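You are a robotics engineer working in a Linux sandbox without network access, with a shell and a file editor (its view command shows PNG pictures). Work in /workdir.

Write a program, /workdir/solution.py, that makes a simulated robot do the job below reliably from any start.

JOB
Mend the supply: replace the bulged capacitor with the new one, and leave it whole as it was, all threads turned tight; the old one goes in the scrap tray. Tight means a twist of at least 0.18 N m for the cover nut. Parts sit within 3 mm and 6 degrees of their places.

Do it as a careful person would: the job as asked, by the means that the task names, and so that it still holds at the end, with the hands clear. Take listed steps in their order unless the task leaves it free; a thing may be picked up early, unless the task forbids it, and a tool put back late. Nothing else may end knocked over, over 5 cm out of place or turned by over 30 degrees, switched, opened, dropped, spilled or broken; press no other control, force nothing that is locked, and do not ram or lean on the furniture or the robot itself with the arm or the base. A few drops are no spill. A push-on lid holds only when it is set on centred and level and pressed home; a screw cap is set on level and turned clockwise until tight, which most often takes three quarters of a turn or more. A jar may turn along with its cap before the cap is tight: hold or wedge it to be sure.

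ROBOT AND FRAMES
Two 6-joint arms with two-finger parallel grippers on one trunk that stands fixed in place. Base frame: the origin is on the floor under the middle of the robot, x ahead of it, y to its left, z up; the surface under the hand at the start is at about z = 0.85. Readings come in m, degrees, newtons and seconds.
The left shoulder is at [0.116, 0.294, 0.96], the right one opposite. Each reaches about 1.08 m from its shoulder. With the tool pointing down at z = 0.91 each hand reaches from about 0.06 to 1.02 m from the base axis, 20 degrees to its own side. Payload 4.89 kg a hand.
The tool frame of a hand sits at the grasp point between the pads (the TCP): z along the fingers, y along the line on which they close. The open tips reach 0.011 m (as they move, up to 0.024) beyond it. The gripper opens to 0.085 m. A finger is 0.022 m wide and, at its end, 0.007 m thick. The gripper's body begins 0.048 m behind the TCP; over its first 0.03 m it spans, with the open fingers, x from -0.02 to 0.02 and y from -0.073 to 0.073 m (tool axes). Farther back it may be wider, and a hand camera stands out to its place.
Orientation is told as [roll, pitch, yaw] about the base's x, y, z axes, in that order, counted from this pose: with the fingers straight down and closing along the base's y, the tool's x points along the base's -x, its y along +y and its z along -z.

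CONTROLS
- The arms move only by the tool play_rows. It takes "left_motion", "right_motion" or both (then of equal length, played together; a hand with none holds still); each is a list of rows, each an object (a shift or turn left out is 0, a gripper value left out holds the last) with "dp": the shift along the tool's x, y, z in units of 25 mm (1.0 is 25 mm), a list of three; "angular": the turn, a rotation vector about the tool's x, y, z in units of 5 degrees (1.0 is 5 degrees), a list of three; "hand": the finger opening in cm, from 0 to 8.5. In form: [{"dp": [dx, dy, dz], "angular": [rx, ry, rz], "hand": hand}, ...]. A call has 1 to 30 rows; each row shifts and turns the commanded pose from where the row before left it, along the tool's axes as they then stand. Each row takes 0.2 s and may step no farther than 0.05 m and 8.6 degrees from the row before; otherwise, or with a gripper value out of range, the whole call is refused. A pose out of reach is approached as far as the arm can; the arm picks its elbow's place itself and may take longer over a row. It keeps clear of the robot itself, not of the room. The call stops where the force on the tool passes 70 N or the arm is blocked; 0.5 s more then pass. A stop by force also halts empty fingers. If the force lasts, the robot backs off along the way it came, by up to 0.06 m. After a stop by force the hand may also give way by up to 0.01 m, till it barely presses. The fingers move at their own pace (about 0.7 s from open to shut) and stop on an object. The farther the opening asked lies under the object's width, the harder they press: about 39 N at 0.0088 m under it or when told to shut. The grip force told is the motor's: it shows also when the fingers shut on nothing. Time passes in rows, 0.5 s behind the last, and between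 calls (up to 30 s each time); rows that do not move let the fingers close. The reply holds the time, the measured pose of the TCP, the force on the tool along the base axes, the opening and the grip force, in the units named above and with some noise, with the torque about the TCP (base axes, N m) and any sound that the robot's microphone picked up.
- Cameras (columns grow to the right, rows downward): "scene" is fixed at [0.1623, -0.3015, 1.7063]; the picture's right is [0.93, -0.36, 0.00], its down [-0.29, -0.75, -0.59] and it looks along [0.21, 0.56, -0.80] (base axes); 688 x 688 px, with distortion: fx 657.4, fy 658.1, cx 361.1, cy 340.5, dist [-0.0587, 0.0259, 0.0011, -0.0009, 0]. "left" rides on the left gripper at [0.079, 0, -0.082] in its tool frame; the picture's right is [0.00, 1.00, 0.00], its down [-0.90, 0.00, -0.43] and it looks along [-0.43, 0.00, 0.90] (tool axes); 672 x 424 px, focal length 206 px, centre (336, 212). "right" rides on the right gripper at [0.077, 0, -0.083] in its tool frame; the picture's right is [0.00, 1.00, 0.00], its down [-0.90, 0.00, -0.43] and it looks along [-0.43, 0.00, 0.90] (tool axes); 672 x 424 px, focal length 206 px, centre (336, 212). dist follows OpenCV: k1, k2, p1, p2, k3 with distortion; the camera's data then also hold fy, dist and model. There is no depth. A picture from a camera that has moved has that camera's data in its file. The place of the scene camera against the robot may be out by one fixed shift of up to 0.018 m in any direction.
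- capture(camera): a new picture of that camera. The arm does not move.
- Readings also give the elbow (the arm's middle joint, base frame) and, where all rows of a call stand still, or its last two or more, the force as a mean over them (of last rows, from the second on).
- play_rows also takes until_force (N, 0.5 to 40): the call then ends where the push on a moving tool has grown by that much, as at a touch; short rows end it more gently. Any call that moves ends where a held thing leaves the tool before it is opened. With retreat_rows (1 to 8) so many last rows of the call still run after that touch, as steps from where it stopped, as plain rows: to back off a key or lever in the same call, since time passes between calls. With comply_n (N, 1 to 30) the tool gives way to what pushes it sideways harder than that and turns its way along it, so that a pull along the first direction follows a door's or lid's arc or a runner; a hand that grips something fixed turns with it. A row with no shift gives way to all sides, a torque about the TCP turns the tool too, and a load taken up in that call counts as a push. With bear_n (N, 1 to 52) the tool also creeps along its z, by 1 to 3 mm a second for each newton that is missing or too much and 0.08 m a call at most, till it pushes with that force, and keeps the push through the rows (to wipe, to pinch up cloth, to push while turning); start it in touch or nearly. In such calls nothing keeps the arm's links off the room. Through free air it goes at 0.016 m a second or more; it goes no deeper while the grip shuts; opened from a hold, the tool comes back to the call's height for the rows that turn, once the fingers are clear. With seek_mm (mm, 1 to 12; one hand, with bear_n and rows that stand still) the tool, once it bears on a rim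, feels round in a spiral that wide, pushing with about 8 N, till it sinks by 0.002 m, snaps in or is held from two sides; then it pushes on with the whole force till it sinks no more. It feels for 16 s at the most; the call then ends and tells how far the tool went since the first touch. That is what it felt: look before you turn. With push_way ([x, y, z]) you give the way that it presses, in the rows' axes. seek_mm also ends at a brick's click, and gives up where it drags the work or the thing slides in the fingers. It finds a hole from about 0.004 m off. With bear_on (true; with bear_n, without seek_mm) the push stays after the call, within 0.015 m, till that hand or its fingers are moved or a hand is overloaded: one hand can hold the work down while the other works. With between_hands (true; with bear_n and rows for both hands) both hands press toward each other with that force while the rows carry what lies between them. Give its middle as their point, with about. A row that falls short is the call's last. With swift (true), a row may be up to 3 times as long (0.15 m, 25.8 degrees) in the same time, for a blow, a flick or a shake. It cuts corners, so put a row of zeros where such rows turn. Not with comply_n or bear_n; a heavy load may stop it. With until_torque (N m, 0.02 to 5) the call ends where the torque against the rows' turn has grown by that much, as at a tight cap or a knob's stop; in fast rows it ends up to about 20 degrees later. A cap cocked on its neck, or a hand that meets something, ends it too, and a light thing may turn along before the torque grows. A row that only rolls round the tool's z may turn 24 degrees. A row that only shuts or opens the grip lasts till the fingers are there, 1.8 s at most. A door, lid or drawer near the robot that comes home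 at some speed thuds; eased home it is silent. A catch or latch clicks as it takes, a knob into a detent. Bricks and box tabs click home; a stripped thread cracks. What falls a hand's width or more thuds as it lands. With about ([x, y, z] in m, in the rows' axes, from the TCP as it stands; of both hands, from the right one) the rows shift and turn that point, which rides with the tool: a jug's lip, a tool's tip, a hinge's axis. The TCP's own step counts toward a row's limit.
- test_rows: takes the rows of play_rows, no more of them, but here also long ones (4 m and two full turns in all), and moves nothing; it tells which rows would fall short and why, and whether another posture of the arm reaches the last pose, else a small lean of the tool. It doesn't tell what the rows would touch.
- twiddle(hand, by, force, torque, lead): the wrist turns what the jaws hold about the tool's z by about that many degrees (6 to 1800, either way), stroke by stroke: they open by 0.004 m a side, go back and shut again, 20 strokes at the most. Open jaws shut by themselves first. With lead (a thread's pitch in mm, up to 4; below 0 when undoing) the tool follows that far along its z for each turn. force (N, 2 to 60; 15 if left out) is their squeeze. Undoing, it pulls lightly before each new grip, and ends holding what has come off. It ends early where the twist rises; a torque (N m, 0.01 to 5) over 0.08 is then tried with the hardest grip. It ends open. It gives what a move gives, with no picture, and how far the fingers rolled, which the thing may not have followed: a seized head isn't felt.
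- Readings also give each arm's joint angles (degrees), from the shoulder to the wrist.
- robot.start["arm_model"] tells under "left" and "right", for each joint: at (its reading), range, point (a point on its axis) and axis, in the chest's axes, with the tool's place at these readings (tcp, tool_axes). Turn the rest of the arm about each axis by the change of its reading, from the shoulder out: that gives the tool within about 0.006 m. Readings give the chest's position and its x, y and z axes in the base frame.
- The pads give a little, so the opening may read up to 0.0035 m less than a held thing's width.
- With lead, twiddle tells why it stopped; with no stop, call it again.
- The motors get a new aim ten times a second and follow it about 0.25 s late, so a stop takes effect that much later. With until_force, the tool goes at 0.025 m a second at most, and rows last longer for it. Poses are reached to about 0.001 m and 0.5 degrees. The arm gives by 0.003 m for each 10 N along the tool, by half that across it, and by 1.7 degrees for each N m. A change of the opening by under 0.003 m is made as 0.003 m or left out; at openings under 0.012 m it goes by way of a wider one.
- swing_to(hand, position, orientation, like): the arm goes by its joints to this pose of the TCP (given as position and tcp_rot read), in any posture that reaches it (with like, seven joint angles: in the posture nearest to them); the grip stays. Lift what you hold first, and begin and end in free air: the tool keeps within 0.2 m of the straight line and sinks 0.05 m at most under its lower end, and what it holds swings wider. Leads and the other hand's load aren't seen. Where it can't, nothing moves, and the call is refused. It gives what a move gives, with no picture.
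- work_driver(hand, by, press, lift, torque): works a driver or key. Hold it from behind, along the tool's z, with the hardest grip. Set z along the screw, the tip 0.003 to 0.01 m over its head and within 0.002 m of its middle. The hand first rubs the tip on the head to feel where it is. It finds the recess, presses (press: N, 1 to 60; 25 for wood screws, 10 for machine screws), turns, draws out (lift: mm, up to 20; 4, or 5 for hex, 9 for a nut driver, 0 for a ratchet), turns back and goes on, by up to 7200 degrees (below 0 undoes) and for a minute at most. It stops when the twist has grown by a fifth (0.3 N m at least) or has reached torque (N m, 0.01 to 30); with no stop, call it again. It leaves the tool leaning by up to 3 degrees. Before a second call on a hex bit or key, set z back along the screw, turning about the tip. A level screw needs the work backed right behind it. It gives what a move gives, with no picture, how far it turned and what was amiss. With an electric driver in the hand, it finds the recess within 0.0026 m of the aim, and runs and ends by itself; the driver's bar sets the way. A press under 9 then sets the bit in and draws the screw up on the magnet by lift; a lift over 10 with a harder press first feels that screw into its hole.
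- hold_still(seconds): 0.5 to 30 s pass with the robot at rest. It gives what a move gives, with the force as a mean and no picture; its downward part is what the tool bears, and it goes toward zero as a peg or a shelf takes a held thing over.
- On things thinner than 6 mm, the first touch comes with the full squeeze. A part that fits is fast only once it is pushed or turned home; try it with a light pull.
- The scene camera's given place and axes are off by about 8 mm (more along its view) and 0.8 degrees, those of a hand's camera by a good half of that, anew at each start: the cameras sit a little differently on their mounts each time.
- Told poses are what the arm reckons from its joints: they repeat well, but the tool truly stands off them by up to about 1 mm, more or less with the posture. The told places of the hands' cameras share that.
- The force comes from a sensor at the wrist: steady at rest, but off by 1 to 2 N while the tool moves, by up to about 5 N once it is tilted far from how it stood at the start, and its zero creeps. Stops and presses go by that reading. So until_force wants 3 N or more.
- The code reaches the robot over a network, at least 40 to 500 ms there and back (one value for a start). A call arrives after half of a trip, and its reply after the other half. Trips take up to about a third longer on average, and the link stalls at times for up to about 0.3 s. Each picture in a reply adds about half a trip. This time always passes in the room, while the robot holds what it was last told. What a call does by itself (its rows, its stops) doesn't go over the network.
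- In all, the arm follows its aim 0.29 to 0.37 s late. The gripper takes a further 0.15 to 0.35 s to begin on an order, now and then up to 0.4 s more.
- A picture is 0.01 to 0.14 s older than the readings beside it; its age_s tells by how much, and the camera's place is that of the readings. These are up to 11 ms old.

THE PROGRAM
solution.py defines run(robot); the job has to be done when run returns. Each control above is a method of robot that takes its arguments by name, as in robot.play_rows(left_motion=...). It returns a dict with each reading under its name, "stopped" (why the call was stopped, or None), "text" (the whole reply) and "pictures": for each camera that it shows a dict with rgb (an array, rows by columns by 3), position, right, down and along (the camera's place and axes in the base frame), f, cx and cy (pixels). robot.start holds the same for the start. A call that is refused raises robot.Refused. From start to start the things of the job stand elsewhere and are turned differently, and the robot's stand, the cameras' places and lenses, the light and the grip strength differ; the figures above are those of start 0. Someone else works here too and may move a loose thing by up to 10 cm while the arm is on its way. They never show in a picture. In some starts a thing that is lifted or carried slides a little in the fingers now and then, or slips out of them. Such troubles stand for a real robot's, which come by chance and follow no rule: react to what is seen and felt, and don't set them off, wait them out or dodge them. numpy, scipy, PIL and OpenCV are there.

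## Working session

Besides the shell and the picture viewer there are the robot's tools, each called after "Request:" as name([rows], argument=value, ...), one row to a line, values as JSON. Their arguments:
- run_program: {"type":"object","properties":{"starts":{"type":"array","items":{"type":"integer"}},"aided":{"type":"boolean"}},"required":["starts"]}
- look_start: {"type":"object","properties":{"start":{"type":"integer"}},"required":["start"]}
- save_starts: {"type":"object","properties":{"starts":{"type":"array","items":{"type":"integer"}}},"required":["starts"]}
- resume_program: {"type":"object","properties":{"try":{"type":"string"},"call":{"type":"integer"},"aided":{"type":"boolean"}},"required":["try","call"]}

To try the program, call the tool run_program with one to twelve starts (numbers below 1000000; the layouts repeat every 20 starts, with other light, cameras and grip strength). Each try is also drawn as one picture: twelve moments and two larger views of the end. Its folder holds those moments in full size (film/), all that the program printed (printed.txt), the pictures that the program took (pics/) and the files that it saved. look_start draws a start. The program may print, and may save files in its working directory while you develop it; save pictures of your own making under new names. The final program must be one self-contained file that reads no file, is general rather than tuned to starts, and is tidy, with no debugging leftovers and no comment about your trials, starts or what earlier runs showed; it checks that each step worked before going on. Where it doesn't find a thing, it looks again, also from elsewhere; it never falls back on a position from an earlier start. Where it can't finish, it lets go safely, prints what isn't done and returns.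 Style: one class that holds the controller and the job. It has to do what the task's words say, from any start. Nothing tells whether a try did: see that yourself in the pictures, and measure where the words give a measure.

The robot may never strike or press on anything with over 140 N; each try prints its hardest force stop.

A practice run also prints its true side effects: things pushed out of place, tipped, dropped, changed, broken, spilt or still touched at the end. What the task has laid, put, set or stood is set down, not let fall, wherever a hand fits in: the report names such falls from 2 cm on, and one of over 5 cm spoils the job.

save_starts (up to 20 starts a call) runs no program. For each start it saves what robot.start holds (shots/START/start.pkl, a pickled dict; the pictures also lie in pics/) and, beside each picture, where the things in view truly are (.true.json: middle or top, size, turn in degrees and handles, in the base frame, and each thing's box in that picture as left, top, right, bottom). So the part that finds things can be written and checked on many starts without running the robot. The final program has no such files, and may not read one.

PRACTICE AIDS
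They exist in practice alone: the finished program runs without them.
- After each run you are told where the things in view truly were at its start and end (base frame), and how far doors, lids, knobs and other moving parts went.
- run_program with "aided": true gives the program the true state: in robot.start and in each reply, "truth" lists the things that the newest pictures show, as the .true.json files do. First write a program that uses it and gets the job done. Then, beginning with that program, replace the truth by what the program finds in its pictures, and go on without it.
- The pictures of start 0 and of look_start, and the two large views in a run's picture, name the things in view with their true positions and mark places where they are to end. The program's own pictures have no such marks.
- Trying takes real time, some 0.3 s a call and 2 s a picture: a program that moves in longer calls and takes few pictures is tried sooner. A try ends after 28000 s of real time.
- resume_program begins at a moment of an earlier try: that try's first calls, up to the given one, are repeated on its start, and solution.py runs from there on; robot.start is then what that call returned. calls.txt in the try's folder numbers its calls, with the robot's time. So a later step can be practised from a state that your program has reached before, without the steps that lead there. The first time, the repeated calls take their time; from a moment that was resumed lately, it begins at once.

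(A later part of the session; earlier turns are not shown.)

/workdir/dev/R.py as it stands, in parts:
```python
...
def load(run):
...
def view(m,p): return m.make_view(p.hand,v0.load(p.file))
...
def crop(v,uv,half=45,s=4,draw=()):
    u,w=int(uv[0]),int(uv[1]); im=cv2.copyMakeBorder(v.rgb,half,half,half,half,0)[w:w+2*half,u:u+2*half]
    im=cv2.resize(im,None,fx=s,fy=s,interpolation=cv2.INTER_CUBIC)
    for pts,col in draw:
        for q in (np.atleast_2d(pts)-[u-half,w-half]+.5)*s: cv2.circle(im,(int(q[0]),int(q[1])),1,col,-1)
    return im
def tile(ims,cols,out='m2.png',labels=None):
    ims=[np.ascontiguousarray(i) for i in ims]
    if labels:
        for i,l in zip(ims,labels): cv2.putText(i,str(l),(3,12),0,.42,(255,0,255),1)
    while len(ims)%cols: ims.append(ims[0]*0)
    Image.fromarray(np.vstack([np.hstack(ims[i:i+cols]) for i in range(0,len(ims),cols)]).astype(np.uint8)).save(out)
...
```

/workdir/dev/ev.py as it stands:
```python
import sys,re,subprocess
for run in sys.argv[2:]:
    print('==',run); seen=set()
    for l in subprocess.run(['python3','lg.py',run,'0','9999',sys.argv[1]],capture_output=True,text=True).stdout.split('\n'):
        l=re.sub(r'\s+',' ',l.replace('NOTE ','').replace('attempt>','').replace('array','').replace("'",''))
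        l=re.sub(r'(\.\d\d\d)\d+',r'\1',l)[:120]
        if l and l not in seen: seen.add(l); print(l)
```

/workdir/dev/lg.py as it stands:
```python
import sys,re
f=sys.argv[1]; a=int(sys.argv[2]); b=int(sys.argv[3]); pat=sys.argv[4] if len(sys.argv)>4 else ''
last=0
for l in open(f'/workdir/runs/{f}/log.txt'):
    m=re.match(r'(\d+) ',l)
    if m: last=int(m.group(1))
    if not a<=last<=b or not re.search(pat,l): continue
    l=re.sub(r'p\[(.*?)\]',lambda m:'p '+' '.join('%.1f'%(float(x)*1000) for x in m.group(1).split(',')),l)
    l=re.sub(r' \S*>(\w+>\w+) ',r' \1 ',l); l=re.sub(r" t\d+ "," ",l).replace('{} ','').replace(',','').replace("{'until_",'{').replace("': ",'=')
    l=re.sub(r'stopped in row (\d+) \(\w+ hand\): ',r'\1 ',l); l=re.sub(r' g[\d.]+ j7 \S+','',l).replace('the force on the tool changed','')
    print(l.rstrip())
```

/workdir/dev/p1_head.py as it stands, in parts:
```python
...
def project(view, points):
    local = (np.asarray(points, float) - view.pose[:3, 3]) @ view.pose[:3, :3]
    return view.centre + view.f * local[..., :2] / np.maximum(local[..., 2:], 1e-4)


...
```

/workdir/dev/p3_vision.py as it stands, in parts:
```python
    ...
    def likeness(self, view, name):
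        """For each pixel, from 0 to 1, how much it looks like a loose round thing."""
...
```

Request:
run_program(starts=[44,45,46,47,48,49,52,55], aided=true)

```text
start 44: the program ran to its end; ended at 793 s after 339 calls; force stops 0; side effects: none; picture: runs/030_start44/film.png
truly, at the start (base frame, m): capacitor cover middle [0.416, -0.04, 0.908], turned -90.0 degrees; smoothing capacitor middle [0.416, 0.006, 0.89], turned -90.0 degrees; new capacitor middle [0.343, -0.178, 0.862], turned -16.0 degrees; smoothing capacitor middle [0.416, -0.086, 0.89], turned -90.0 degrees; cover nut middle [0.416, 0.042, 0.928], turned -90.0 degrees; cover nut middle [0.416, -0.122, 0.928], turned -90.0 degrees; bulged capacitor middle [0.416, -0.04, 0.89], turned -90.0 degrees; scrap tray top [0.472, 0.145, 0.854], turned -90.0 degrees; tester cover middle [0.614, -0.178, 0.92], turned to -0.0 degrees (shut 0.0, open 100.0); tester start key middle [0.608, -0.265, 0.902], slid to -0.0 (shut 0.0, open 0.002); tester switch middle [0.605, -0.313, 0.908], slid to 0.0 (shut 0.0, open 0.014); tester dial middle [0.668, -0.275, 0.909], turned to 0.0 degrees (shut 0.0, open 120.0); small foam holder middle [0.501, -0.257, 0.86], turned -77.0 degrees; capacitor tester middle [0.66, -0.24, 0.9], turned -90.0 degrees; parts scale tare button middle [0.589, -0.055, 0.869], slid to -0.0 (shut 0.0, open 0.002); printer switch middle [0.633, 0.167, 0.913], slid to 0.0 (shut 0.0, open 0.014)
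truly, at the end (base frame, m): capacitor cover middle [0.416, -0.041, 0.908], turned -90.0 degrees; smoothing capacitor middle [0.416, 0.006, 0.89], turned -90.0 degrees; new capacitor middle [0.416, -0.04, 0.89], turned -90.0 degrees; smoothing capacitor middle [0.416, -0.086, 0.89], turned -90.0 degrees; cover nut middle [0.416, 0.042, 0.928], turned -35.0 degrees; cover nut middle [0.416, -0.122, 0.928], turned 135.0 degrees; bulged capacitor middle [0.471, 0.162, 0.867], turned -1.0 degrees; scrap tray top [0.472, 0.145, 0.854], turned -90.0 degrees; tester switch middle [0.605, -0.313, 0.908], slid to 0.0 (shut 0.0, open 0.014); 1000 microfarad 16 volt radial capacitor middle [0.62, 0.401, 0.86], turned 0.0 degrees; 1000 microfarad 16 volt radial capacitor middle [0.62, 0.375, 0.86], turned 8.0 degrees; reject tray middle [0.62, 0.375, 0.861], turned -90.0 degrees; lot card middle [0.62, 0.57, 0.85], turned -90.0 degrees; 1000 microfarad 16 volt radial capacitor middle [0.62, 0.349, 0.86], turned 16.0 degrees; tester start key middle [0.608, -0.265, 0.902], slid to -0.0 (shut 0.0, open 0.002); small foam holder middle [0.501, -0.257, 0.86], turned -77.0 degrees
truly, parts that move: tester cover turns from 0 (shut) to 100 (open) degrees: -0 at the start, -0 to -0 on the way, -0 at the end; tester start key slides from 0 (shut) to 2 (open) mm: -0 at the start, -0 to -0 on the way, -0 at the end; tester switch slides from 0 (shut) to 14 (open) mm: 0 at the start, 0 to 0 on the way, 0 at the end; tester dial turns from 0 (shut) to 120 (open) degrees: 0 at the start, 0 to 0 on the way, 0 at the end; parts scale tare button slides from 0 (shut) to 2 (open) mm: -0 at the start, -0 to -0 on the way, -0 at the end; printer switch slides from 0 (shut) to 14 (open) mm: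 0 at the start, 0 to 0 on the way, 0 at the end; print key slides from 0 (shut) to 2 (open) mm: -0 at the start, -0 to -0 on the way, -0 at the end; printer lid turns from 0 (shut) to 100 (open) degrees: -0 at the start, -0 to -0 on the way, -0 at the end
Done.

start 45: the program ran to its end; ended at 742 s after 360 calls; force stops 0; side effects: none; picture: runs/030_start45/film.png
truly, at the start (base frame, m): capacitor cover middle [0.466, -0.04, 0.908], turned -90.0 degrees; smoothing capacitor middle [0.466, 0.006, 0.89], turned -90.0 degrees; new capacitor middle [0.567, -0.188, 0.862], turned -77.0 degrees; smoothing capacitor middle [0.466, -0.086, 0.89], turned -90.0 degrees; cover nut middle [0.466, 0.042, 0.928], turned -90.0 degrees; cover nut middle [0.466, -0.122, 0.928], turned -90.0 degrees; bulged capacitor middle [0.466, -0.04, 0.89], turned -90.0 degrees; scrap tray top [0.496, 0.161, 0.854], turned -99.0 degrees; tester cover middle [0.664, -0.178, 0.92], turned to -0.0 degrees (shut 0.0, open 100.0); small foam holder middle [0.494, -0.248, 0.86], turned -74.0 degrees; tester start key middle [0.658, -0.265, 0.902], slid to -0.0 (shut 0.0, open 0.002); tester switch middle [0.655, -0.313, 0.908], slid to 0.0 (shut 0.0, open 0.014); tester dial middle [0.718, -0.275, 0.909], turned to 0.0 degrees (shut 0.0, open 120.0); print key middle [0.681, 0.235, 0.907], slid to -0.0 (shut 0.0, open 0.002); capacitor tester middle [0.71, -0.24, 0.9], turned -90.0 degrees; printer switch middle [0.683, 0.167, 0.913], slid to 0.0 (shut 0.0, open 0.014)
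truly, at the end (base frame, m): capacitor cover middle [0.467, -0.04, 0.908], turned -90.0 degrees; smoothing capacitor middle [0.466, 0.006, 0.89], turned -90.0 degrees; new capacitor middle [0.466, -0.04, 0.89], turned -90.0 degrees; smoothing capacitor middle [0.466, -0.086, 0.89], turned -90.0 degrees; cover nut middle [0.466, 0.042, 0.928], turned -41.0 degrees; cover nut middle [0.466, -0.122, 0.928], turned 142.0 degrees; bulged capacitor middle [0.493, 0.141, 0.867], turned 171.0 degrees; scrap tray top [0.496, 0.16, 0.854], turned -99.0 degrees; tester switch middle [0.655, -0.313, 0.908], slid to 0.0 (shut 0.0, open 0.014); 1000 microfarad 16 volt radial capacitor middle [0.67, 0.401, 0.86], turned 0.0 degrees; small foam holder middle [0.494, -0.248, 0.86], turned -74.0 degrees; 1000 microfarad 16 volt radial capacitor middle [0.67, 0.375, 0.86], turned 8.0 degrees; reject tray middle [0.67, 0.375, 0.861], turned -90.0 degrees; lot card middle [0.67, 0.57, 0.85], turned -90.0 degrees; 1000 microfarad 16 volt radial capacitor middle [0.67, 0.349, 0.86], turned 16.0 degrees; tester start key middle [0.658, -0.265, 0.902], slid to -0.0 (shut 0.0, open 0.002)
truly, parts that move: tester cover turns from 0 (shut) to 100 (open) degrees: -0 at the start, -0 to -0 on the way, -0 at the end; tester start key slides from 0 (shut) to 2 (open) mm: -0 at the start, -0 to -0 on the way, -0 at the end; tester switch slides from 0 (shut) to 14 (open) mm: 0 at the start, 0 to 0 on the way, 0 at the end; tester dial turns from 0 (shut) to 120 (open) degrees: 0 at the start, 0 to 0 on the way, 0 at the end; print key slides from 0 (shut) to 2 (open) mm: -0 at the start, -0 to -0 on the way, -0 at the end; printer switch slides from 0 (shut) to 14 (open) mm: 0 at the start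, 0 to 0 on the way, 0 at the end; parts scale tare button slides from 0 (shut) to 2 (open) mm: -0 at the start, -0 to -0 on the way, -0 at the end; printer lid turns from 0 (shut) to 100 (open) degrees: -0 at the start, -0 to -0 on the way, -0 at the end
Done.

start 46: the program ran to its end; ended at 748 s after 349 calls; force stops 0; side effects: none; picture: runs/030_start46/film.png
truly, at the start (base frame, m): capacitor cover middle [0.316, 0.06, 0.908], turned -90.0 degrees; smoothing capacitor middle [0.316, 0.106, 0.89], turned -90.0 degrees; new capacitor middle [0.25, -0.041, 0.862], turned -135.0 degrees; smoothing capacitor middle [0.316, 0.014, 0.89], turned -90.0 degrees; cover nut middle [0.316, 0.142, 0.928], turned -90.0 degrees; cover nut middle [0.316, -0.022, 0.928], turned -90.0 degrees; bulged capacitor middle [0.316, 0.06, 0.89], turned -90.0 degrees; scrap tray top [0.358, 0.311, 0.854], turned -114.0 degrees; tester cover middle [0.514, -0.078, 0.92], turned to -0.0 degrees (shut 0.0, open 100.0); tester start key middle [0.508, -0.165, 0.902], slid to -0.0 (shut 0.0, open 0.002); tester dial middle [0.568, -0.175, 0.909], turned to 0.0 degrees (shut 0.0, open 120.0); parts scale tare button middle [0.489, 0.045, 0.869], slid to -0.0 (shut 0.0, open 0.002); print key middle [0.531, 0.335, 0.907], slid to -0.0 (shut 0.0, open 0.002); capacitor tester middle [0.56, -0.14, 0.9], turned -90.0 degrees; tester switch middle [0.505, -0.213, 0.908], slid to 0.0 (shut 0.0, open 0.014); printer lid middle [0.603, 0.3, 0.908], turned to -0.0 degrees (shut 0.0, open 100.0)
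truly, at the end (base frame, m): capacitor cover middle [0.316, 0.06, 0.908], turned -90.0 degrees; smoothing capacitor middle [0.316, 0.106, 0.89], turned -90.0 degrees; new capacitor middle [0.316, 0.06, 0.89], turned -90.0 degrees; smoothing capacitor middle [0.316, 0.014, 0.89], turned -90.0 degrees; cover nut middle [0.316, 0.142, 0.928], turned -40.0 degrees; cover nut middle [0.316, -0.022, 0.928], turned -48.0 degrees; bulged capacitor middle [0.351, 0.296, 0.867], turned 155.0 degrees; scrap tray top [0.358, 0.31, 0.854], turned -114.0 degrees; print key middle [0.531, 0.335, 0.907], slid to -0.0 (shut 0.0, open 0.002); 1000 microfarad 16 volt radial capacitor middle [0.52, 0.475, 0.86], turned 8.0 degrees; 1000 microfarad 16 volt radial capacitor middle [0.52, 0.501, 0.86], turned 0.0 degrees; 1000 microfarad 16 volt radial capacitor middle [0.52, 0.449, 0.86], turned 16.0 degrees; reject tray middle [0.52, 0.475, 0.861], turned -90.0 degrees; printer switch middle [0.533, 0.267, 0.913], slid to 0.0 (shut 0.0, open 0.014); printer lid middle [0.603, 0.3, 0.908], turned to -0.0 degrees (shut 0.0, open 100.0); weighing tray middle [0.625, 0.475, 0.861], turned -90.0 degrees
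truly, parts that move: tester cover turns from 0 (shut) to 100 (open) degrees: -0 at the start, -0 to -0 on the way, -0 at the end; tester start key slides from 0 (shut) to 2 (open) mm: -0 at the start, -0 to -0 on the way, -0 at the end; tester dial turns from 0 (shut) to 120 (open) degrees: 0 at the start, 0 to 0 on the way, 0 at the end; parts scale tare button slides from 0 (shut) to 2 (open) mm: -0 at the start, -0 to -0 on the way, -0 at the end; print key slides from 0 (shut) to 2 (open) mm: -0 at the start, -0 to -0 on the way, -0 at the end; tester switch slides from 0 (shut) to 14 (open) mm: 0 at the start, 0 to 0 on the way, 0 at the end; printer lid turns from 0 (shut) to 100 (open) degrees: -0 at the start, -0 to -0 on the way, -0 at the end; printer switch slides from 0 (shut) to 14 (open) mm: 0 at the start, 0 to 0 on the way, 0 at the end
Done.

start 47: the program ran to its end; ended at 805 s after 382 calls; force stops 0; side effects: none; picture: runs/030_start47/film.png
truly, at the start (base frame, m): capacitor cover middle [0.366, 0.01, 0.908], turned -90.0 degrees; smoothing capacitor middle [0.366, 0.056, 0.89], turned -90.0 degrees; new capacitor middle [0.369, -0.213, 0.862], turned -53.0 degrees; smoothing capacitor middle [0.366, -0.036, 0.89], turned -90.0 degrees; cover nut middle [0.366, 0.092, 0.928], turned -90.0 degrees; cover nut middle [0.366, -0.072, 0.928], turned -90.0 degrees; bulged capacitor middle [0.366, 0.01, 0.89], turned -90.0 degrees; scrap tray top [0.348, 0.245, 0.854], turned -74.0 degrees; tester cover middle [0.564, -0.128, 0.92], turned to -0.0 degrees (shut 0.0, open 100.0); printer switch middle [0.583, 0.217, 0.913], slid to 0.0 (shut 0.0, open 0.014); print key middle [0.581, 0.285, 0.907], slid to -0.0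 (shut 0.0, open 0.002); tester start key middle [0.558, -0.215, 0.902], slid to -0.0 (shut 0.0, open 0.002); printer lid middle [0.653, 0.25, 0.908], turned to -0.0 degrees (shut 0.0, open 100.0); tester switch middle [0.555, -0.263, 0.908], slid to 0.0 (shut 0.0, open 0.014); label printer middle [0.611, 0.25, 0.877], turned -90.0 degrees; tester dial middle [0.618, -0.225, 0.909], turned to 0.0 degrees (shut 0.0, open 120.0)
truly, at the end (base frame, m): capacitor cover middle [0.366, 0.01, 0.908], turned -90.0 degrees; smoothing capacitor middle [0.366, 0.056, 0.89], turned -90.0 degrees; new capacitor middle [0.366, 0.01, 0.89], turned -90.0 degrees; smoothing capacitor middle [0.366, -0.036, 0.89], turned -90.0 degrees; cover nut middle [0.366, 0.092, 0.928], turned -34.0 degrees; cover nut middle [0.366, -0.072, 0.928], turned 128.0 degrees; bulged capacitor middle [0.344, 0.261, 0.867], turned 16.0 degrees; scrap tray top [0.348, 0.246, 0.854], turned -74.0 degrees; 1000 microfarad 16 volt radial capacitor middle [0.57, 0.451, 0.86], turned 0.0 degrees; 1000 microfarad 16 volt radial capacitor middle [0.57, 0.425, 0.86], turned 8.0 degrees; reject tray middle [0.57, 0.425, 0.861], turned -90.0 degrees; 1000 microfarad 16 volt radial capacitor middle [0.57, 0.399, 0.86], turned 16.0 degrees; print key middle [0.581, 0.285, 0.907], slid to -0.0 (shut 0.0, open 0.002); tester switch middle [0.555, -0.263, 0.908], slid to 0.0 (shut 0.0, open 0.014); lot card middle [0.57, 0.62, 0.85], turned -90.0 degrees; printer switch middle [0.583, 0.217, 0.913], slid to 0.0 (shut 0.0, open 0.014)
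truly, parts that move: tester cover turns from 0 (shut) to 100 (open) degrees: -0 at the start, -0 to -0 on the way, -0 at the end; printer switch slides from 0 (shut) to 14 (open) mm: 0 at the start, 0 to 0 on the way, 0 at the end; print key slides from 0 (shut) to 2 (open) mm: -0 at the start, -0 to -0 on the way, -0 at the end; tester start key slides from 0 (shut) to 2 (open) mm: -0 at the start, -0 to -0 on the way, -0 at the end; printer lid turns from 0 (shut) to 100 (open) degrees: -0 at the start, -0 to -0 on the way, -0 at the end; tester switch slides from 0 (shut) to 14 (open) mm: 0 at the start, 0 to 0 on the way, 0 at the end; tester dial turns from 0 (shut) to 120 (open) degrees: 0 at the start, 0 to 0 on the way, 0 at the end; parts scale tare button slides from 0 (shut) to 2 (open) mm: -0 at the start, -0 to -0 on the way, -0 at the end
Done.

start 48: the program ran to its end; ended at 734 s after 338 calls; force stops 0; side effects: none; picture: runs/030_start48/film.png
truly, at the start (base frame, m): capacitor cover middle [0.466, 0.01, 0.908], turned -90.0 degrees; smoothing capacitor middle [0.466, 0.056, 0.89], turned -90.0 degrees; new capacitor middle [0.456, -0.234, 0.862], turned 175.0 degrees; cover nut middle [0.466, 0.092, 0.928], turned -90.0 degrees; cover nut middle [0.466, -0.072, 0.928], turned -90.0 degrees; scrap tray top [0.463, 0.216, 0.854], turned -74.0 degrees; scrap tray middle [0.463, 0.216, 0.863], turned -74.0 degrees; tester switch middle [0.655, -0.263, 0.908], slid to 0.0 (shut 0.0, open 0.014); tester start key middle [0.658, -0.215, 0.902], slid to -0.0 (shut 0.0, open 0.002); tester cover middle [0.664, -0.128, 0.92], turned to -0.0 degrees (shut 0.0, open 100.0); small foam holder middle [0.566, -0.202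, 0.86], turned -117.0 degrees; print key middle [0.681, 0.285, 0.907], slid to -0.0 (shut 0.0, open 0.002); printer switch middle [0.683, 0.217, 0.913], slid to 0.0 (shut 0.0, open 0.014); tester dial middle [0.718, -0.225, 0.909], turned to 0.0 degrees (shut 0.0, open 120.0); capacitor tester middle [0.71, -0.19, 0.9], turned -90.0 degrees; label printer middle [0.711, 0.25, 0.877], turned -90.0 degrees
truly, at the end (base frame, m): capacitor cover middle [0.467, 0.01, 0.908], turned -90.0 degrees; smoothing capacitor middle [0.466, 0.056, 0.89], turned -90.0 degrees; new capacitor middle [0.466, 0.01, 0.89], turned -90.0 degrees; smoothing capacitor middle [0.466, -0.036, 0.89], turned -90.0 degrees; cover nut middle [0.466, 0.092, 0.928], turned -37.0 degrees; cover nut middle [0.466, -0.072, 0.928], turned 123.0 degrees; bulged capacitor middle [0.468, 0.198, 0.867], turned 16.0 degrees; scrap tray top [0.463, 0.215, 0.854], turned -74.0 degrees; 1000 microfarad 16 volt radial capacitor middle [0.67, 0.451, 0.86], turned 0.0 degrees; 1000 microfarad 16 volt radial capacitor middle [0.67, 0.425, 0.86], turned 8.0 degrees; reject tray middle [0.67, 0.425, 0.861], turned -90.0 degrees; 1000 microfarad 16 volt radial capacitor middle [0.67, 0.399, 0.86], turned 16.0 degrees; tester switch middle [0.655, -0.263, 0.908], slid to 0.0 (shut 0.0, open 0.014); print key middle [0.681, 0.285, 0.907], slid to -0.0 (shut 0.0, open 0.002); scrap tray middle [0.463, 0.215, 0.863], turned -74.0 degrees; small foam holder middle [0.566, -0.202, 0.86], turned -117.0 degrees
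truly, parts that move: tester switch slides from 0 (shut) to 14 (open) mm: 0 at the start, 0 to 0 on the way, 0 at the end; tester start key slides from 0 (shut) to 2 (open) mm: -0 at the start, -0 to -0 on the way, -0 at the end; tester cover turns from 0 (shut) to 100 (open) degrees: -0 at the start, -0 to -0 on the way, -0 at the end; print key slides from 0 (shut) to 2 (open) mm: -0 at the start, -0 to -0 on the way, -0 at the end; printer switch slides from 0 (shut) to 14 (open) mm: 0 at the start, 0 to 0 on the way, 0 at the end; tester dial turns from 0 (shut) to 120 (open) degrees: 0 at the start, 0 to 0 on the way, 0 at the end; parts scale tare button slides from 0 (shut) to 2 (open) mm: -0 at the start, -0 to -0 on the way, -0 at the end; printer lid turns from 0 (shut) to 100 (open) degrees: -0 at the start, -0 to -0 on the way, -0 at the end
Done.

start 49: the program ran to its end; ended at 724 s after 338 calls; force stops 0; side effects: none; picture: runs/030_start49/film.png
truly, at the start (base frame, m): capacitor cover middle [0.516, -0.04, 0.908], turned -90.0 degrees; smoothing capacitor middle [0.516, 0.006, 0.89], turned -90.0 degrees; new capacitor middle [0.609, -0.204, 0.862], turned 147.0 degrees; smoothing capacitor middle [0.516, -0.086, 0.89], turned -90.0 degrees; cover nut middle [0.516, 0.042, 0.928], turned -90.0 degrees; cover nut middle [0.516, -0.122, 0.928], turned -90.0 degrees; bulged capacitor middle [0.516, -0.04, 0.89], turned -90.0 degrees; scrap tray top [0.526, 0.169, 0.854], turned -90.0 degrees; printer switch middle [0.733, 0.167, 0.913], slid to 0.0 (shut 0.0, open 0.014); print key middle [0.731, 0.235, 0.907], slid to -0.0 (shut 0.0, open 0.002); scrap tray middle [0.526, 0.169, 0.863], turned -90.0 degrees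; tester cover middle [0.714, -0.178, 0.92], turned to -0.0 degrees (shut 0.0, open 100.0); label printer middle [0.761, 0.2, 0.877], turned -90.0 degrees; printer lid middle [0.803, 0.2, 0.908], turned to -0.0 degrees (shut 0.0, open 100.0); small foam holder middle [0.492, -0.238, 0.86], turned -109.0 degrees; tester start key middle [0.708, -0.265, 0.902], slid to -0.0 (shut 0.0, open 0.002)
truly, at the end (base frame, m): capacitor cover middle [0.516, -0.04, 0.908], turned -90.0 degrees; smoothing capacitor middle [0.516, 0.006, 0.89], turned -90.0 degrees; new capacitor middle [0.516, -0.04, 0.89], turned -90.0 degrees; smoothing capacitor middle [0.516, -0.086, 0.89], turned -90.0 degrees; cover nut middle [0.516, 0.042, 0.928], turned 145.0 degrees; cover nut middle [0.516, -0.122, 0.928], turned 139.0 degrees; bulged capacitor middle [0.526, 0.151, 0.867], turned 0.0 degrees; scrap tray top [0.526, 0.168, 0.854], turned -90.0 degrees; small foam holder middle [0.492, -0.238, 0.86], turned -109.0 degrees; tester switch middle [0.705, -0.313, 0.908], slid to 0.0 (shut 0.0, open 0.014); 1000 microfarad 16 volt radial capacitor middle [0.72, 0.401, 0.86], turned 0.0 degrees; 1000 microfarad 16 volt radial capacitor middle [0.72, 0.375, 0.86], turned 8.0 degrees; reject tray middle [0.72, 0.375, 0.861], turned -90.0 degrees; lot card middle [0.72, 0.57, 0.85], turned -90.0 degrees; tester start key middle [0.708, -0.265, 0.902], slid to -0.0 (shut 0.0, open 0.002); scrap tray middle [0.526, 0.168, 0.863], turned -90.0 degrees
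truly, parts that move: printer switch slides from 0 (shut) to 14 (open) mm: 0 at the start, 0 to 0 on the way, 0 at the end; print key slides from 0 (shut) to 2 (open) mm: -0 at the start, -0 to -0 on the way, -0 at the end; tester cover turns from 0 (shut) to 100 (open) degrees: -0 at the start, -0 to -0 on the way, -0 at the end; printer lid turns from 0 (shut) to 100 (open) degrees: -0 at the start, -0 to -0 on the way, -0 at the end; tester start key slides from 0 (shut) to 2 (open) mm: -0 at the start, -0 to -0 on the way, -0 at the end; tester switch slides from 0 (shut) to 14 (open) mm: 0 at the start, 0 to 0 on the way, 0 at the end; tester dial turns from 0 (shut) to 120 (open) degrees: 0 at the start, 0 to 0 on the way, 0 at the end; parts scale tare button slides from 0 (shut) to 2 (open) mm: -0 at the start, -0 to -0 on the way, -0 at the end
Done.

start 52: the program ran to its end; ended at 1283 s after 920 calls; force stops 0; side effects: none; picture: runs/030_start52/film.png
truly, at the start (base frame, m): capacitor cover middle [0.416, -0.04, 0.908], turned -90.0 degrees; smoothing capacitor middle [0.416, 0.006, 0.89], turned -90.0 degrees; new capacitor middle [0.515, -0.045, 0.862], turned 94.0 degrees; smoothing capacitor middle [0.416, -0.086, 0.89], turned -90.0 degrees; cover nut middle [0.416, 0.042, 0.928], turned -90.0 degrees; cover nut middle [0.416, -0.122, 0.928], turned -90.0 degrees; bulged capacitor middle [0.416, -0.04, 0.89], turned -90.0 degrees; scrap tray top [0.434, 0.211, 0.854], turned -99.0 degrees; tester cover middle [0.614, -0.178, 0.92], turned to -0.0 degrees (shut 0.0, open 100.0); tester start key middle [0.608, -0.265, 0.902], slid to -0.0 (shut 0.0, open 0.002); tester switch middle [0.605, -0.313, 0.908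], slid to 0.0 (shut 0.0, open 0.014); tester dial middle [0.668, -0.275, 0.909], turned to 0.0 degrees (shut 0.0, open 120.0); capacitor tester middle [0.66, -0.24, 0.9], turned -90.0 degrees; parts scale tare button middle [0.589, -0.055, 0.869], slid to -0.0 (shut 0.0, open 0.002); small foam holder middle [0.372, -0.255, 0.86], turned -66.0 degrees; print key middle [0.631, 0.235, 0.907], slid to -0.0 (shut 0.0, open 0.002)
truly, at the end (base frame, m): capacitor cover middle [0.415, -0.424, 0.862], turned -90.0 degrees; smoothing capacitor middle [0.416, 0.006, 0.89], turned -90.0 degrees; new capacitor middle [0.515, -0.045, 0.862], turned 94.0 degrees; smoothing capacitor middle [0.416, -0.086, 0.89], turned -90.0 degrees; cover nut middle [0.525, -0.524, 0.858], turned 141.0 degrees; cover nut middle [0.525, -0.451, 0.858], turned -21.0 degrees; bulged capacitor middle [0.415, -0.031, 0.893], turned -62.0 degrees; scrap tray top [0.434, 0.211, 0.854], turned -99.0 degrees; tester switch middle [0.605, -0.313, 0.908], slid to 0.0 (shut 0.0, open 0.014); 1000 microfarad 16 volt radial capacitor middle [0.62, 0.401, 0.86], turned 0.0 degrees; 1000 microfarad 16 volt radial capacitor middle [0.62, 0.375, 0.86], turned 8.0 degrees; reject tray middle [0.62, 0.375, 0.861], turned -90.0 degrees; 1000 microfarad 16 volt radial capacitor middle [0.62, 0.349, 0.86], turned 16.0 degrees; tester start key middle [0.608, -0.265, 0.902], slid to -0.0 (shut 0.0, open 0.002); small foam holder middle [0.372, -0.255, 0.86], turned -66.0 degrees; tester dial middle [0.668, -0.275, 0.909], turned to 0.0 degrees (shut 0.0, open 120.0)
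truly, parts that move: tester cover turns from 0 (shut) to 100 (open) degrees: -0 at the start, -0 to -0 on the way, -0 at the end; tester start key slides from 0 (shut) to 2 (open) mm: -0 at the start, -0 to -0 on the way, -0 at the end; tester switch slides from 0 (shut) to 14 (open) mm: 0 at the start, 0 to 0 on the way, 0 at the end; tester dial turns from 0 (shut) to 120 (open) degrees: 0 at the start, 0 to 0 on the way, 0 at the end; parts scale tare button slides from 0 (shut) to 2 (open) mm: -0 at the start, -0 to -0 on the way, -0 at the end; print key slides from 0 (shut) to 2 (open) mm: -0 at the start, -0 to -0 on the way, -0 at the end; printer switch slides from 0 (shut) to 14 (open) mm: 0 at the start, 0 to 0 on the way, 0 at the end; printer lid turns from 0 (shut) to 100 (open) degrees: -0 at the start, -0 to -0 on the way, -0 at the end
Trouble: the old capacitor slipped out of the left hand
Trouble: the old capacitor is not to be seen
Trouble: the old capacitor is not to be seen
Trouble: the old capacitor is not to be seen
Trouble: the old capacitor is not to be seen
Trouble: the old capacitor is not to be seen
Trouble: the old capacitor is not to be seen
Trouble: the old capacitor is not to be seen
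Not done: scrap the old capacitor, read the socket's polarity, plug in the new capacitor, put on the cover, tighten the left nut, tighten the right nut

start 55: the program ran to its end; ended at 746 s after 339 calls; force stops 0; side effects: none; picture: runs/030_start55/film.png
truly, at the start (base frame, m): capacitor cover middle [0.516, -0.04, 0.908], turned -90.0 degrees; smoothing capacitor middle [0.516, 0.006, 0.89], turned -90.0 degrees; new capacitor middle [0.581, -0.241, 0.862], turned -168.0 degrees; smoothing capacitor middle [0.516, -0.086, 0.89], turned -90.0 degrees; cover nut middle [0.516, 0.042, 0.928], turned -90.0 degrees; cover nut middle [0.516, -0.122, 0.928], turned -90.0 degrees; bulged capacitor middle [0.516, -0.04, 0.89], turned -90.0 degrees; scrap tray top [0.505, 0.18, 0.854], turned -12.0 degrees; small foam holder middle [0.476, -0.271, 0.86], turned -78.0 degrees; tester cover middle [0.714, -0.178, 0.92], turned to -0.0 degrees (shut 0.0, open 100.0); tester start key middle [0.708, -0.265, 0.902], slid to -0.0 (shut 0.0, open 0.002); tester switch middle [0.705, -0.313, 0.908], slid to 0.0 (shut 0.0, open 0.014); scrap tray middle [0.505, 0.18, 0.863], turned -12.0 degrees; tester dial middle [0.768, -0.275, 0.909], turned to 0.0 degrees (shut 0.0, open 120.0); print key middle [0.731, 0.235, 0.907], slid to -0.0 (shut 0.0, open 0.002); printer switch middle [0.733, 0.167, 0.913], slid to 0.0 (shut 0.0, open 0.014)
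truly, at the end (base frame, m): capacitor cover middle [0.516, -0.039, 0.908], turned -90.0 degrees; smoothing capacitor middle [0.516, 0.006, 0.89], turned -90.0 degrees; new capacitor middle [0.516, -0.04, 0.89], turned -90.0 degrees; smoothing capacitor middle [0.516, -0.086, 0.89], turned -90.0 degrees; cover nut middle [0.516, 0.042, 0.928], turned 147.0 degrees; cover nut middle [0.516, -0.122, 0.928], turned 130.0 degrees; bulged capacitor middle [0.523, 0.176, 0.867], turned 78.0 degrees; scrap tray top [0.506, 0.18, 0.854], turned -12.0 degrees; small foam holder middle [0.476, -0.271, 0.86], turned -78.0 degrees; tester switch middle [0.705, -0.313, 0.908], slid to 0.0 (shut 0.0, open 0.014); 1000 microfarad 16 volt radial capacitor middle [0.72, 0.401, 0.86], turned 0.0 degrees; 1000 microfarad 16 volt radial capacitor middle [0.72, 0.375, 0.86], turned 8.0 degrees; reject tray middle [0.72, 0.375, 0.861], turned -90.0 degrees; lot card middle [0.72, 0.57, 0.85], turned -90.0 degrees; tester start key middle [0.708, -0.265, 0.902], slid to -0.0 (shut 0.0, open 0.002); 1000 microfarad 16 volt radial capacitor middle [0.72, 0.349, 0.86], turned 16.0 degrees
truly, parts that move: tester cover turns from 0 (shut) to 100 (open) degrees: -0 at the start, -0 to -0 on the way, -0 at the end; tester start key slides from 0 (shut) to 2 (open) mm: -0 at the start, -0 to -0 on the way, -0 at the end; tester switch slides from 0 (shut) to 14 (open) mm: 0 at the start, 0 to 0 on the way, 0 at the end; tester dial turns from 0 (shut) to 120 (open) degrees: 0 at the start, 0 to 0 on the way, 0 at the end; print key slides from 0 (shut) to 2 (open) mm: -0 at the start, -0 to -0 on the way, -0 at the end; printer switch slides from 0 (shut) to 14 (open) mm: 0 at the start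, 0 to 0 on the way, 0 at the end; parts scale tare button slides from 0 (shut) to 2 (open) mm: -0 at the start, -0 to -0 on the way, -0 at the end; printer lid turns from 0 (shut) to 100 (open) degrees: -0 at the start, -0 to -0 on the way, -0 at the end
Done.
```

```bash
cd /workdir/dev; grep -n "TROUBLE" ../runs/030_start52/log.txt | head -3; python3 lg.py 030_start52 0 9999 'scrap_old|NOTE' | sed -n '1,200p' | grep -n -m1 brown; awk '/NOTE brown/{f=1} f{print; if(++c>34) exit}' ../runs/030_start52/log.txt | sed 's/attempt>//' | cut -c1-190
```

```text
145:NOTE TROUBLE the old capacitor slipped out of the left hand
272:NOTE TROUBLE the old capacitor is not to be seen
396:NOTE TROUBLE the old capacitor is not to be seen
12:NOTE brown [0.0955 0.2512 0.0836]
NOTE brown [0.0955 0.2512 0.0836]
134 t287 l scrap_old>travel>move {} p[0.4162, -0.0394, 0.9846] r[0.3, -0.2, -90.1] F[-0.5, 1.0, -1.1] M[-0.13, -0.07, 0.01] w0.0423 g0.1 j7 -51.2  
135 t288 l scrap_old>travel>move {} p[0.4161, -0.0393, 0.9524] r[0.1, -0.1, -90.0] F[0.1, 1.0, -0.4] M[-0.15, 0.02, 0.0] w0.0423 g0.1 j7 -51.1  
136 t292 l scrap_old>reach>feel {'until_force': 4.0} p[0.4156, -0.0396, 0.9127] r[0.1, 0.0, -90.0] F[-0.6, 0.3, -0.7] M[-0.06, -0.09, 0.04] w0.0423 g0.0 j7 -51.0  
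137 t294 l scrap_old>grasp>shut_on>fingers {} p[0.4159, -0.0397, 0.9129] r[0.2, 0.0, -90.0] F[0.7, -0.1, 0.2] M[-0.01, -0.11, 0.03] w0.0249 g33.2 j7 -51.0  
138 t298 l scrap_old>move {} p[0.4159, -0.0394, 0.9441] r[0.2, 0.0, -90.0] F[-0.1, 1.3, 4.8] M[0.03, -0.01, 0.0] w0.0081 g5.3 j7 -51.0  pop
NOTE TROUBLE the old capacitor slipped out of the left hand
139 t299 l clear_hands>back_off>fingers {} p[0.4159, -0.0396, 0.9426] r[0.1, 0.0, -90.0] F[-0.5, 0.7, 0.1] M[-0.11, -0.06, 0.02] w0.016 g0.2 j7 -51.0  
140 t302 l clear_hands>back_off>feel {'until_force': 4.0} p[0.4157, -0.0393, 0.9625] r[0.1, 0.0, -90.0] F[0.1, 0.2, 0.0] M[-0.04, 0.02, 0.02] w0.016 g0.1 j7 -51.0  
141 t303 l clear_hands>back_off>move {} p[0.4156, -0.0392, 1.0028] r[0.2, -0.1, -90.0] F[-0.3, 1.0, -0.9] M[-0.12, -0.02, -0.02] w0.016 g0.1 j7 -51.0  
142 t304 l clear_hands>rest>rise>move {} p[0.4156, -0.0393, 1.0301] r[0.2, -0.1, -90.0] F[0.7, 0.7, 0.0] M[-0.1, 0.13, 0.01] w0.016 g0.0 j7 -51.0  
143 t307 l clear_hands>rest>move {} p[0.451, 0.4797, 1.1492] r[-0.4, 0.2, -0.2] F[-0.3, 0.7, -0.1] M[-0.07, -0.06, 0.0] w0.016 g0.0 j7 -28.9  
144 t310 l scrap_old>find_tray>search>look_down_on>travel>move {} p[0.5102, 0.2115, 0.9837] r[0.3, 0.3, -0.1] F[-0.1, 0.2, -0.8] M[-0.03, -0.01, 0.02] w0.0851 g0.2 j7 9.3  
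145 PIC left scrap_old>find_tray>search>look_down_on>look
NOTE tray 0
146 t312 l scrap_old>see_bulged>look_down_on>travel>move {} p[0.4937, -0.04, 0.9895] r[0.2, -0.1, 0.0] F[-0.7, 0.8, 0.1] M[-0.09, -0.1, 0.02] w0.0851 g0.0 j7 34.5  
147 PIC left scrap_old>see_bulged>look_down_on>look
NOTE brown [0.0953 0.1818 0.0848]
148 t313 l scrap_old>locate>search>look_down_on>travel>move {} p[0.4934, -0.039, 1.0467] r[0.1, -0.1, -0.1] F[0.0, 0.3, -0.5] M[-0.05, -0.01, 0.0] w0.0851 g0.1 j7 34.4  
149 PIC left scrap_old>locate>search>look_down_on>look
150 t316 l scrap_old>locate>search>see>look_down_on>travel>move {} p[0.4946, 0.1015, 0.9848] r[-0.1, -0.1, -0.1] F[0.3, 0.7, -0.5] M[-0.1, 0.05, 0.01] w0.0851 g0.0 j7 21.8  
151 PIC left scrap_old>locate>search>see>look_down_on>look
152 t318 l scrap_old>locate>search>see>look_down_on>travel>move {} p[0.4046, -0.0192, 0.9847] r[0.2, -0.1, 0.0] F[0.2, 0.7, -1.1] M[-0.1, 0.02, 0.0] w0.0851 g0.0 j7 38.0  
153 PIC left scrap_old>locate>search>see>look_down_on>look
154 t319 l scrap_old>locate>search>see>look_down_on>travel>move {} p[0.4962, -0.1383, 0.9853] r[-0.1, 0.3, 0.5] F[-0.2, 0.6, -0.3] M[-0.09, -0.02, 0.0] w0.0851 g0.0 j7 41.4  
155 PIC left scrap_old>locate>search>see>look_down_on>look
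156 t321 l scrap_old>locate>search>see>look_down_on>travel>move {} p[0.5352, -0.0183, 0.985] r[-0.3, -0.2, -0.1] F[-0.7, 1.0, -0.1] M[-0.15, -0.11, 0.01] w0.0851 g0.0 j7 30.6  
157 PIC left scrap_old>locate>search>see>look_down_on>look
NOTE rests old capacitor 0.1841 0.011 70 [420.0655 -30.7404 878.5306] 90.0
158 t325 l scrap_old>locate>search>see>look_down_on>travel>move {} p[0.4829, 0.0592, 0.9846] r[0.0, -0.1, -0.1] F[0.5, 0.0, -0.2] M[-0.01, 0.07, -0.03] w0.0851 g0.1 j7 26.4  
159 PIC left scrap_old>locate>search>see>look_down_on>look
160 t327 l scrap_old>locate>search>see>look_down_on>travel>move {} p[0.3927, -0.0608, 0.9847] r[0.2, 0.0, 0.0] F[0.4, 0.3, -0.8] M[-0.05, 0.07, 0.02] w0.0851 g0.0 j7 42.1  
161 PIC left scrap_old>locate>search>see>look_down_on>look
162 t328 l scrap_old>locate>search>see>look_down_on>travel>move {} p[0.483, -0.1807, 0.985] r[0.2, 0.1, -0.1] F[0.2, 1.3, -1.0] M[-0.19, 0.04, 0.0] w0.0851 g0.1 j7 44.3  
163 PIC left scrap_old>locate>search>see>look_down_on>lookTraceback (most recent call last):
  File "/workdir/dev/lg.py", line 11, in <module>
    print(l.rstrip())
    ~~~~~^^^^^^^^^^^^
BrokenPipeError: [Errno 32] Broken pipe
```

```bash
cd /workdir/dev; cat > t11.py <<'E'
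from R import *
m,P=load('030_start52'); ims=[]
for p in P:
    if p.n in (133,147,151,153,155,157):
        v=view(m,p); t=[t for t in p.truth if t['name']=='bulged capacitor']; print(p.n,t and {k:t[0][k] for k in ('centre','tilt')})
        ims.append(crop(v,project(v,np.array([.416,-.035,.9])),70,3))
tile(ims,3)
E
python3 t11.py; python3 ev.py 'rests old|brown' 030_start52 | head -12
```

```text
133 {'centre': [0.416, -0.04, 0.89], 'tilt': 0}
147 {'centre': [0.415, -0.031, 0.893], 'tilt': 27}
151 {'centre': [0.415, -0.031, 0.893], 'tilt': 27}
153 {'centre': [0.415, -0.031, 0.893], 'tilt': 27}
155 {'centre': [0.415, -0.031, 0.893], 'tilt': 27}
157 {'centre': [0.415, -0.031, 0.893], 'tilt': 27}
== 030_start52
brown [0.095 0.251 0.083]
brown [0.095 0.181 0.084]
rests old capacitor 0.184 0.011 70 [420.065 -30.740 878.530] 90.0
rests old capacitor 0.169 0.011 70 [418.817 -48.109 878.530] -90.0
rests old capacitor 0.267 0.0 90 [513.966 -47.414 861.743] 90.0
rests old capacitor 0.215 0.011 70 [412.965 -36.184 878.530] -15.0
rests old capacitor 0.213 0.0 90 [ 399.831 -150.429 861.743] 0.0
rests old capacitor 0.217 0.0 90 [398.832 71.575 861.743] 0.0
rests old capacitor 0.221 0.0 90 [513.965 -48.511 861.743] 90.0
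rests old capacitor 0.126 0.023 90 [392.499 16.961 884.743] 90.0
rests old capacitor 0.163 0.0 90 [ 472.957 -147.327 861.743] 15.0
```

View /workdir/dev/m2.png

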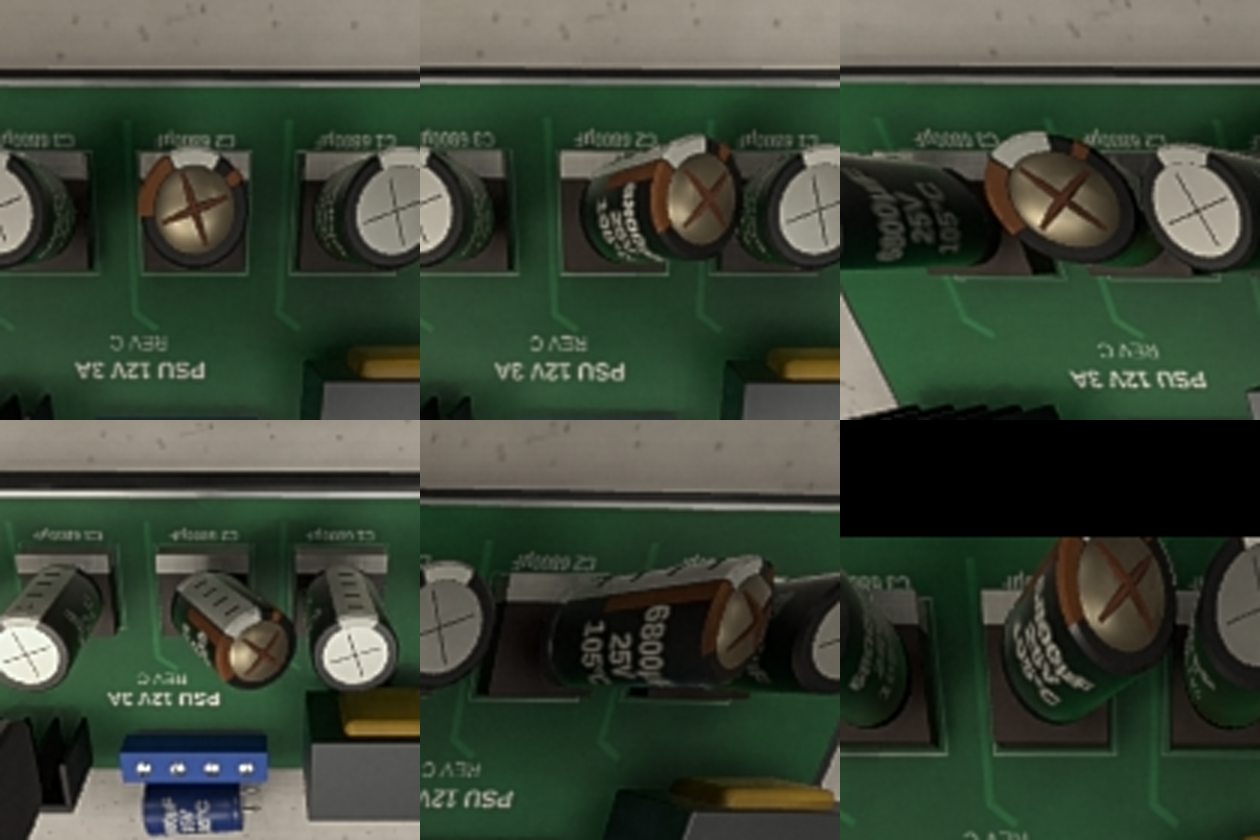

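```bash
cd /workdir/dev; cat > t11.py <<'E'
from R import *
m,P=load('030_start52'); ims=[]; ls=[]; gs=[]
for p in P:
    if p.n in (149,151,153,155,157):
        v=view(m,p); uv=project(v,np.array([.416,-.035,.89]))
        ims.append(crop(v,uv,80,2))
        g=lambda a: SimpleNamespace(rgb=np.repeat((np.clip(a,0,1)*255).astype(np.uint8)[...,None],3,2))
        ls.append(crop(g(m.likeness(v,'old capacitor')),uv,80,2))
        c=cv2.GaussianBlur(v.rgb.astype(np.float32),(0,0),.7)
        gs.append(crop(g(1-(c[...,1]-c[...,0])/(c[...,1]+25)/.3),uv,80,2))
tile(ims+ls+gs,5)
E
python3 t11.py
```

```text
(no output)
```

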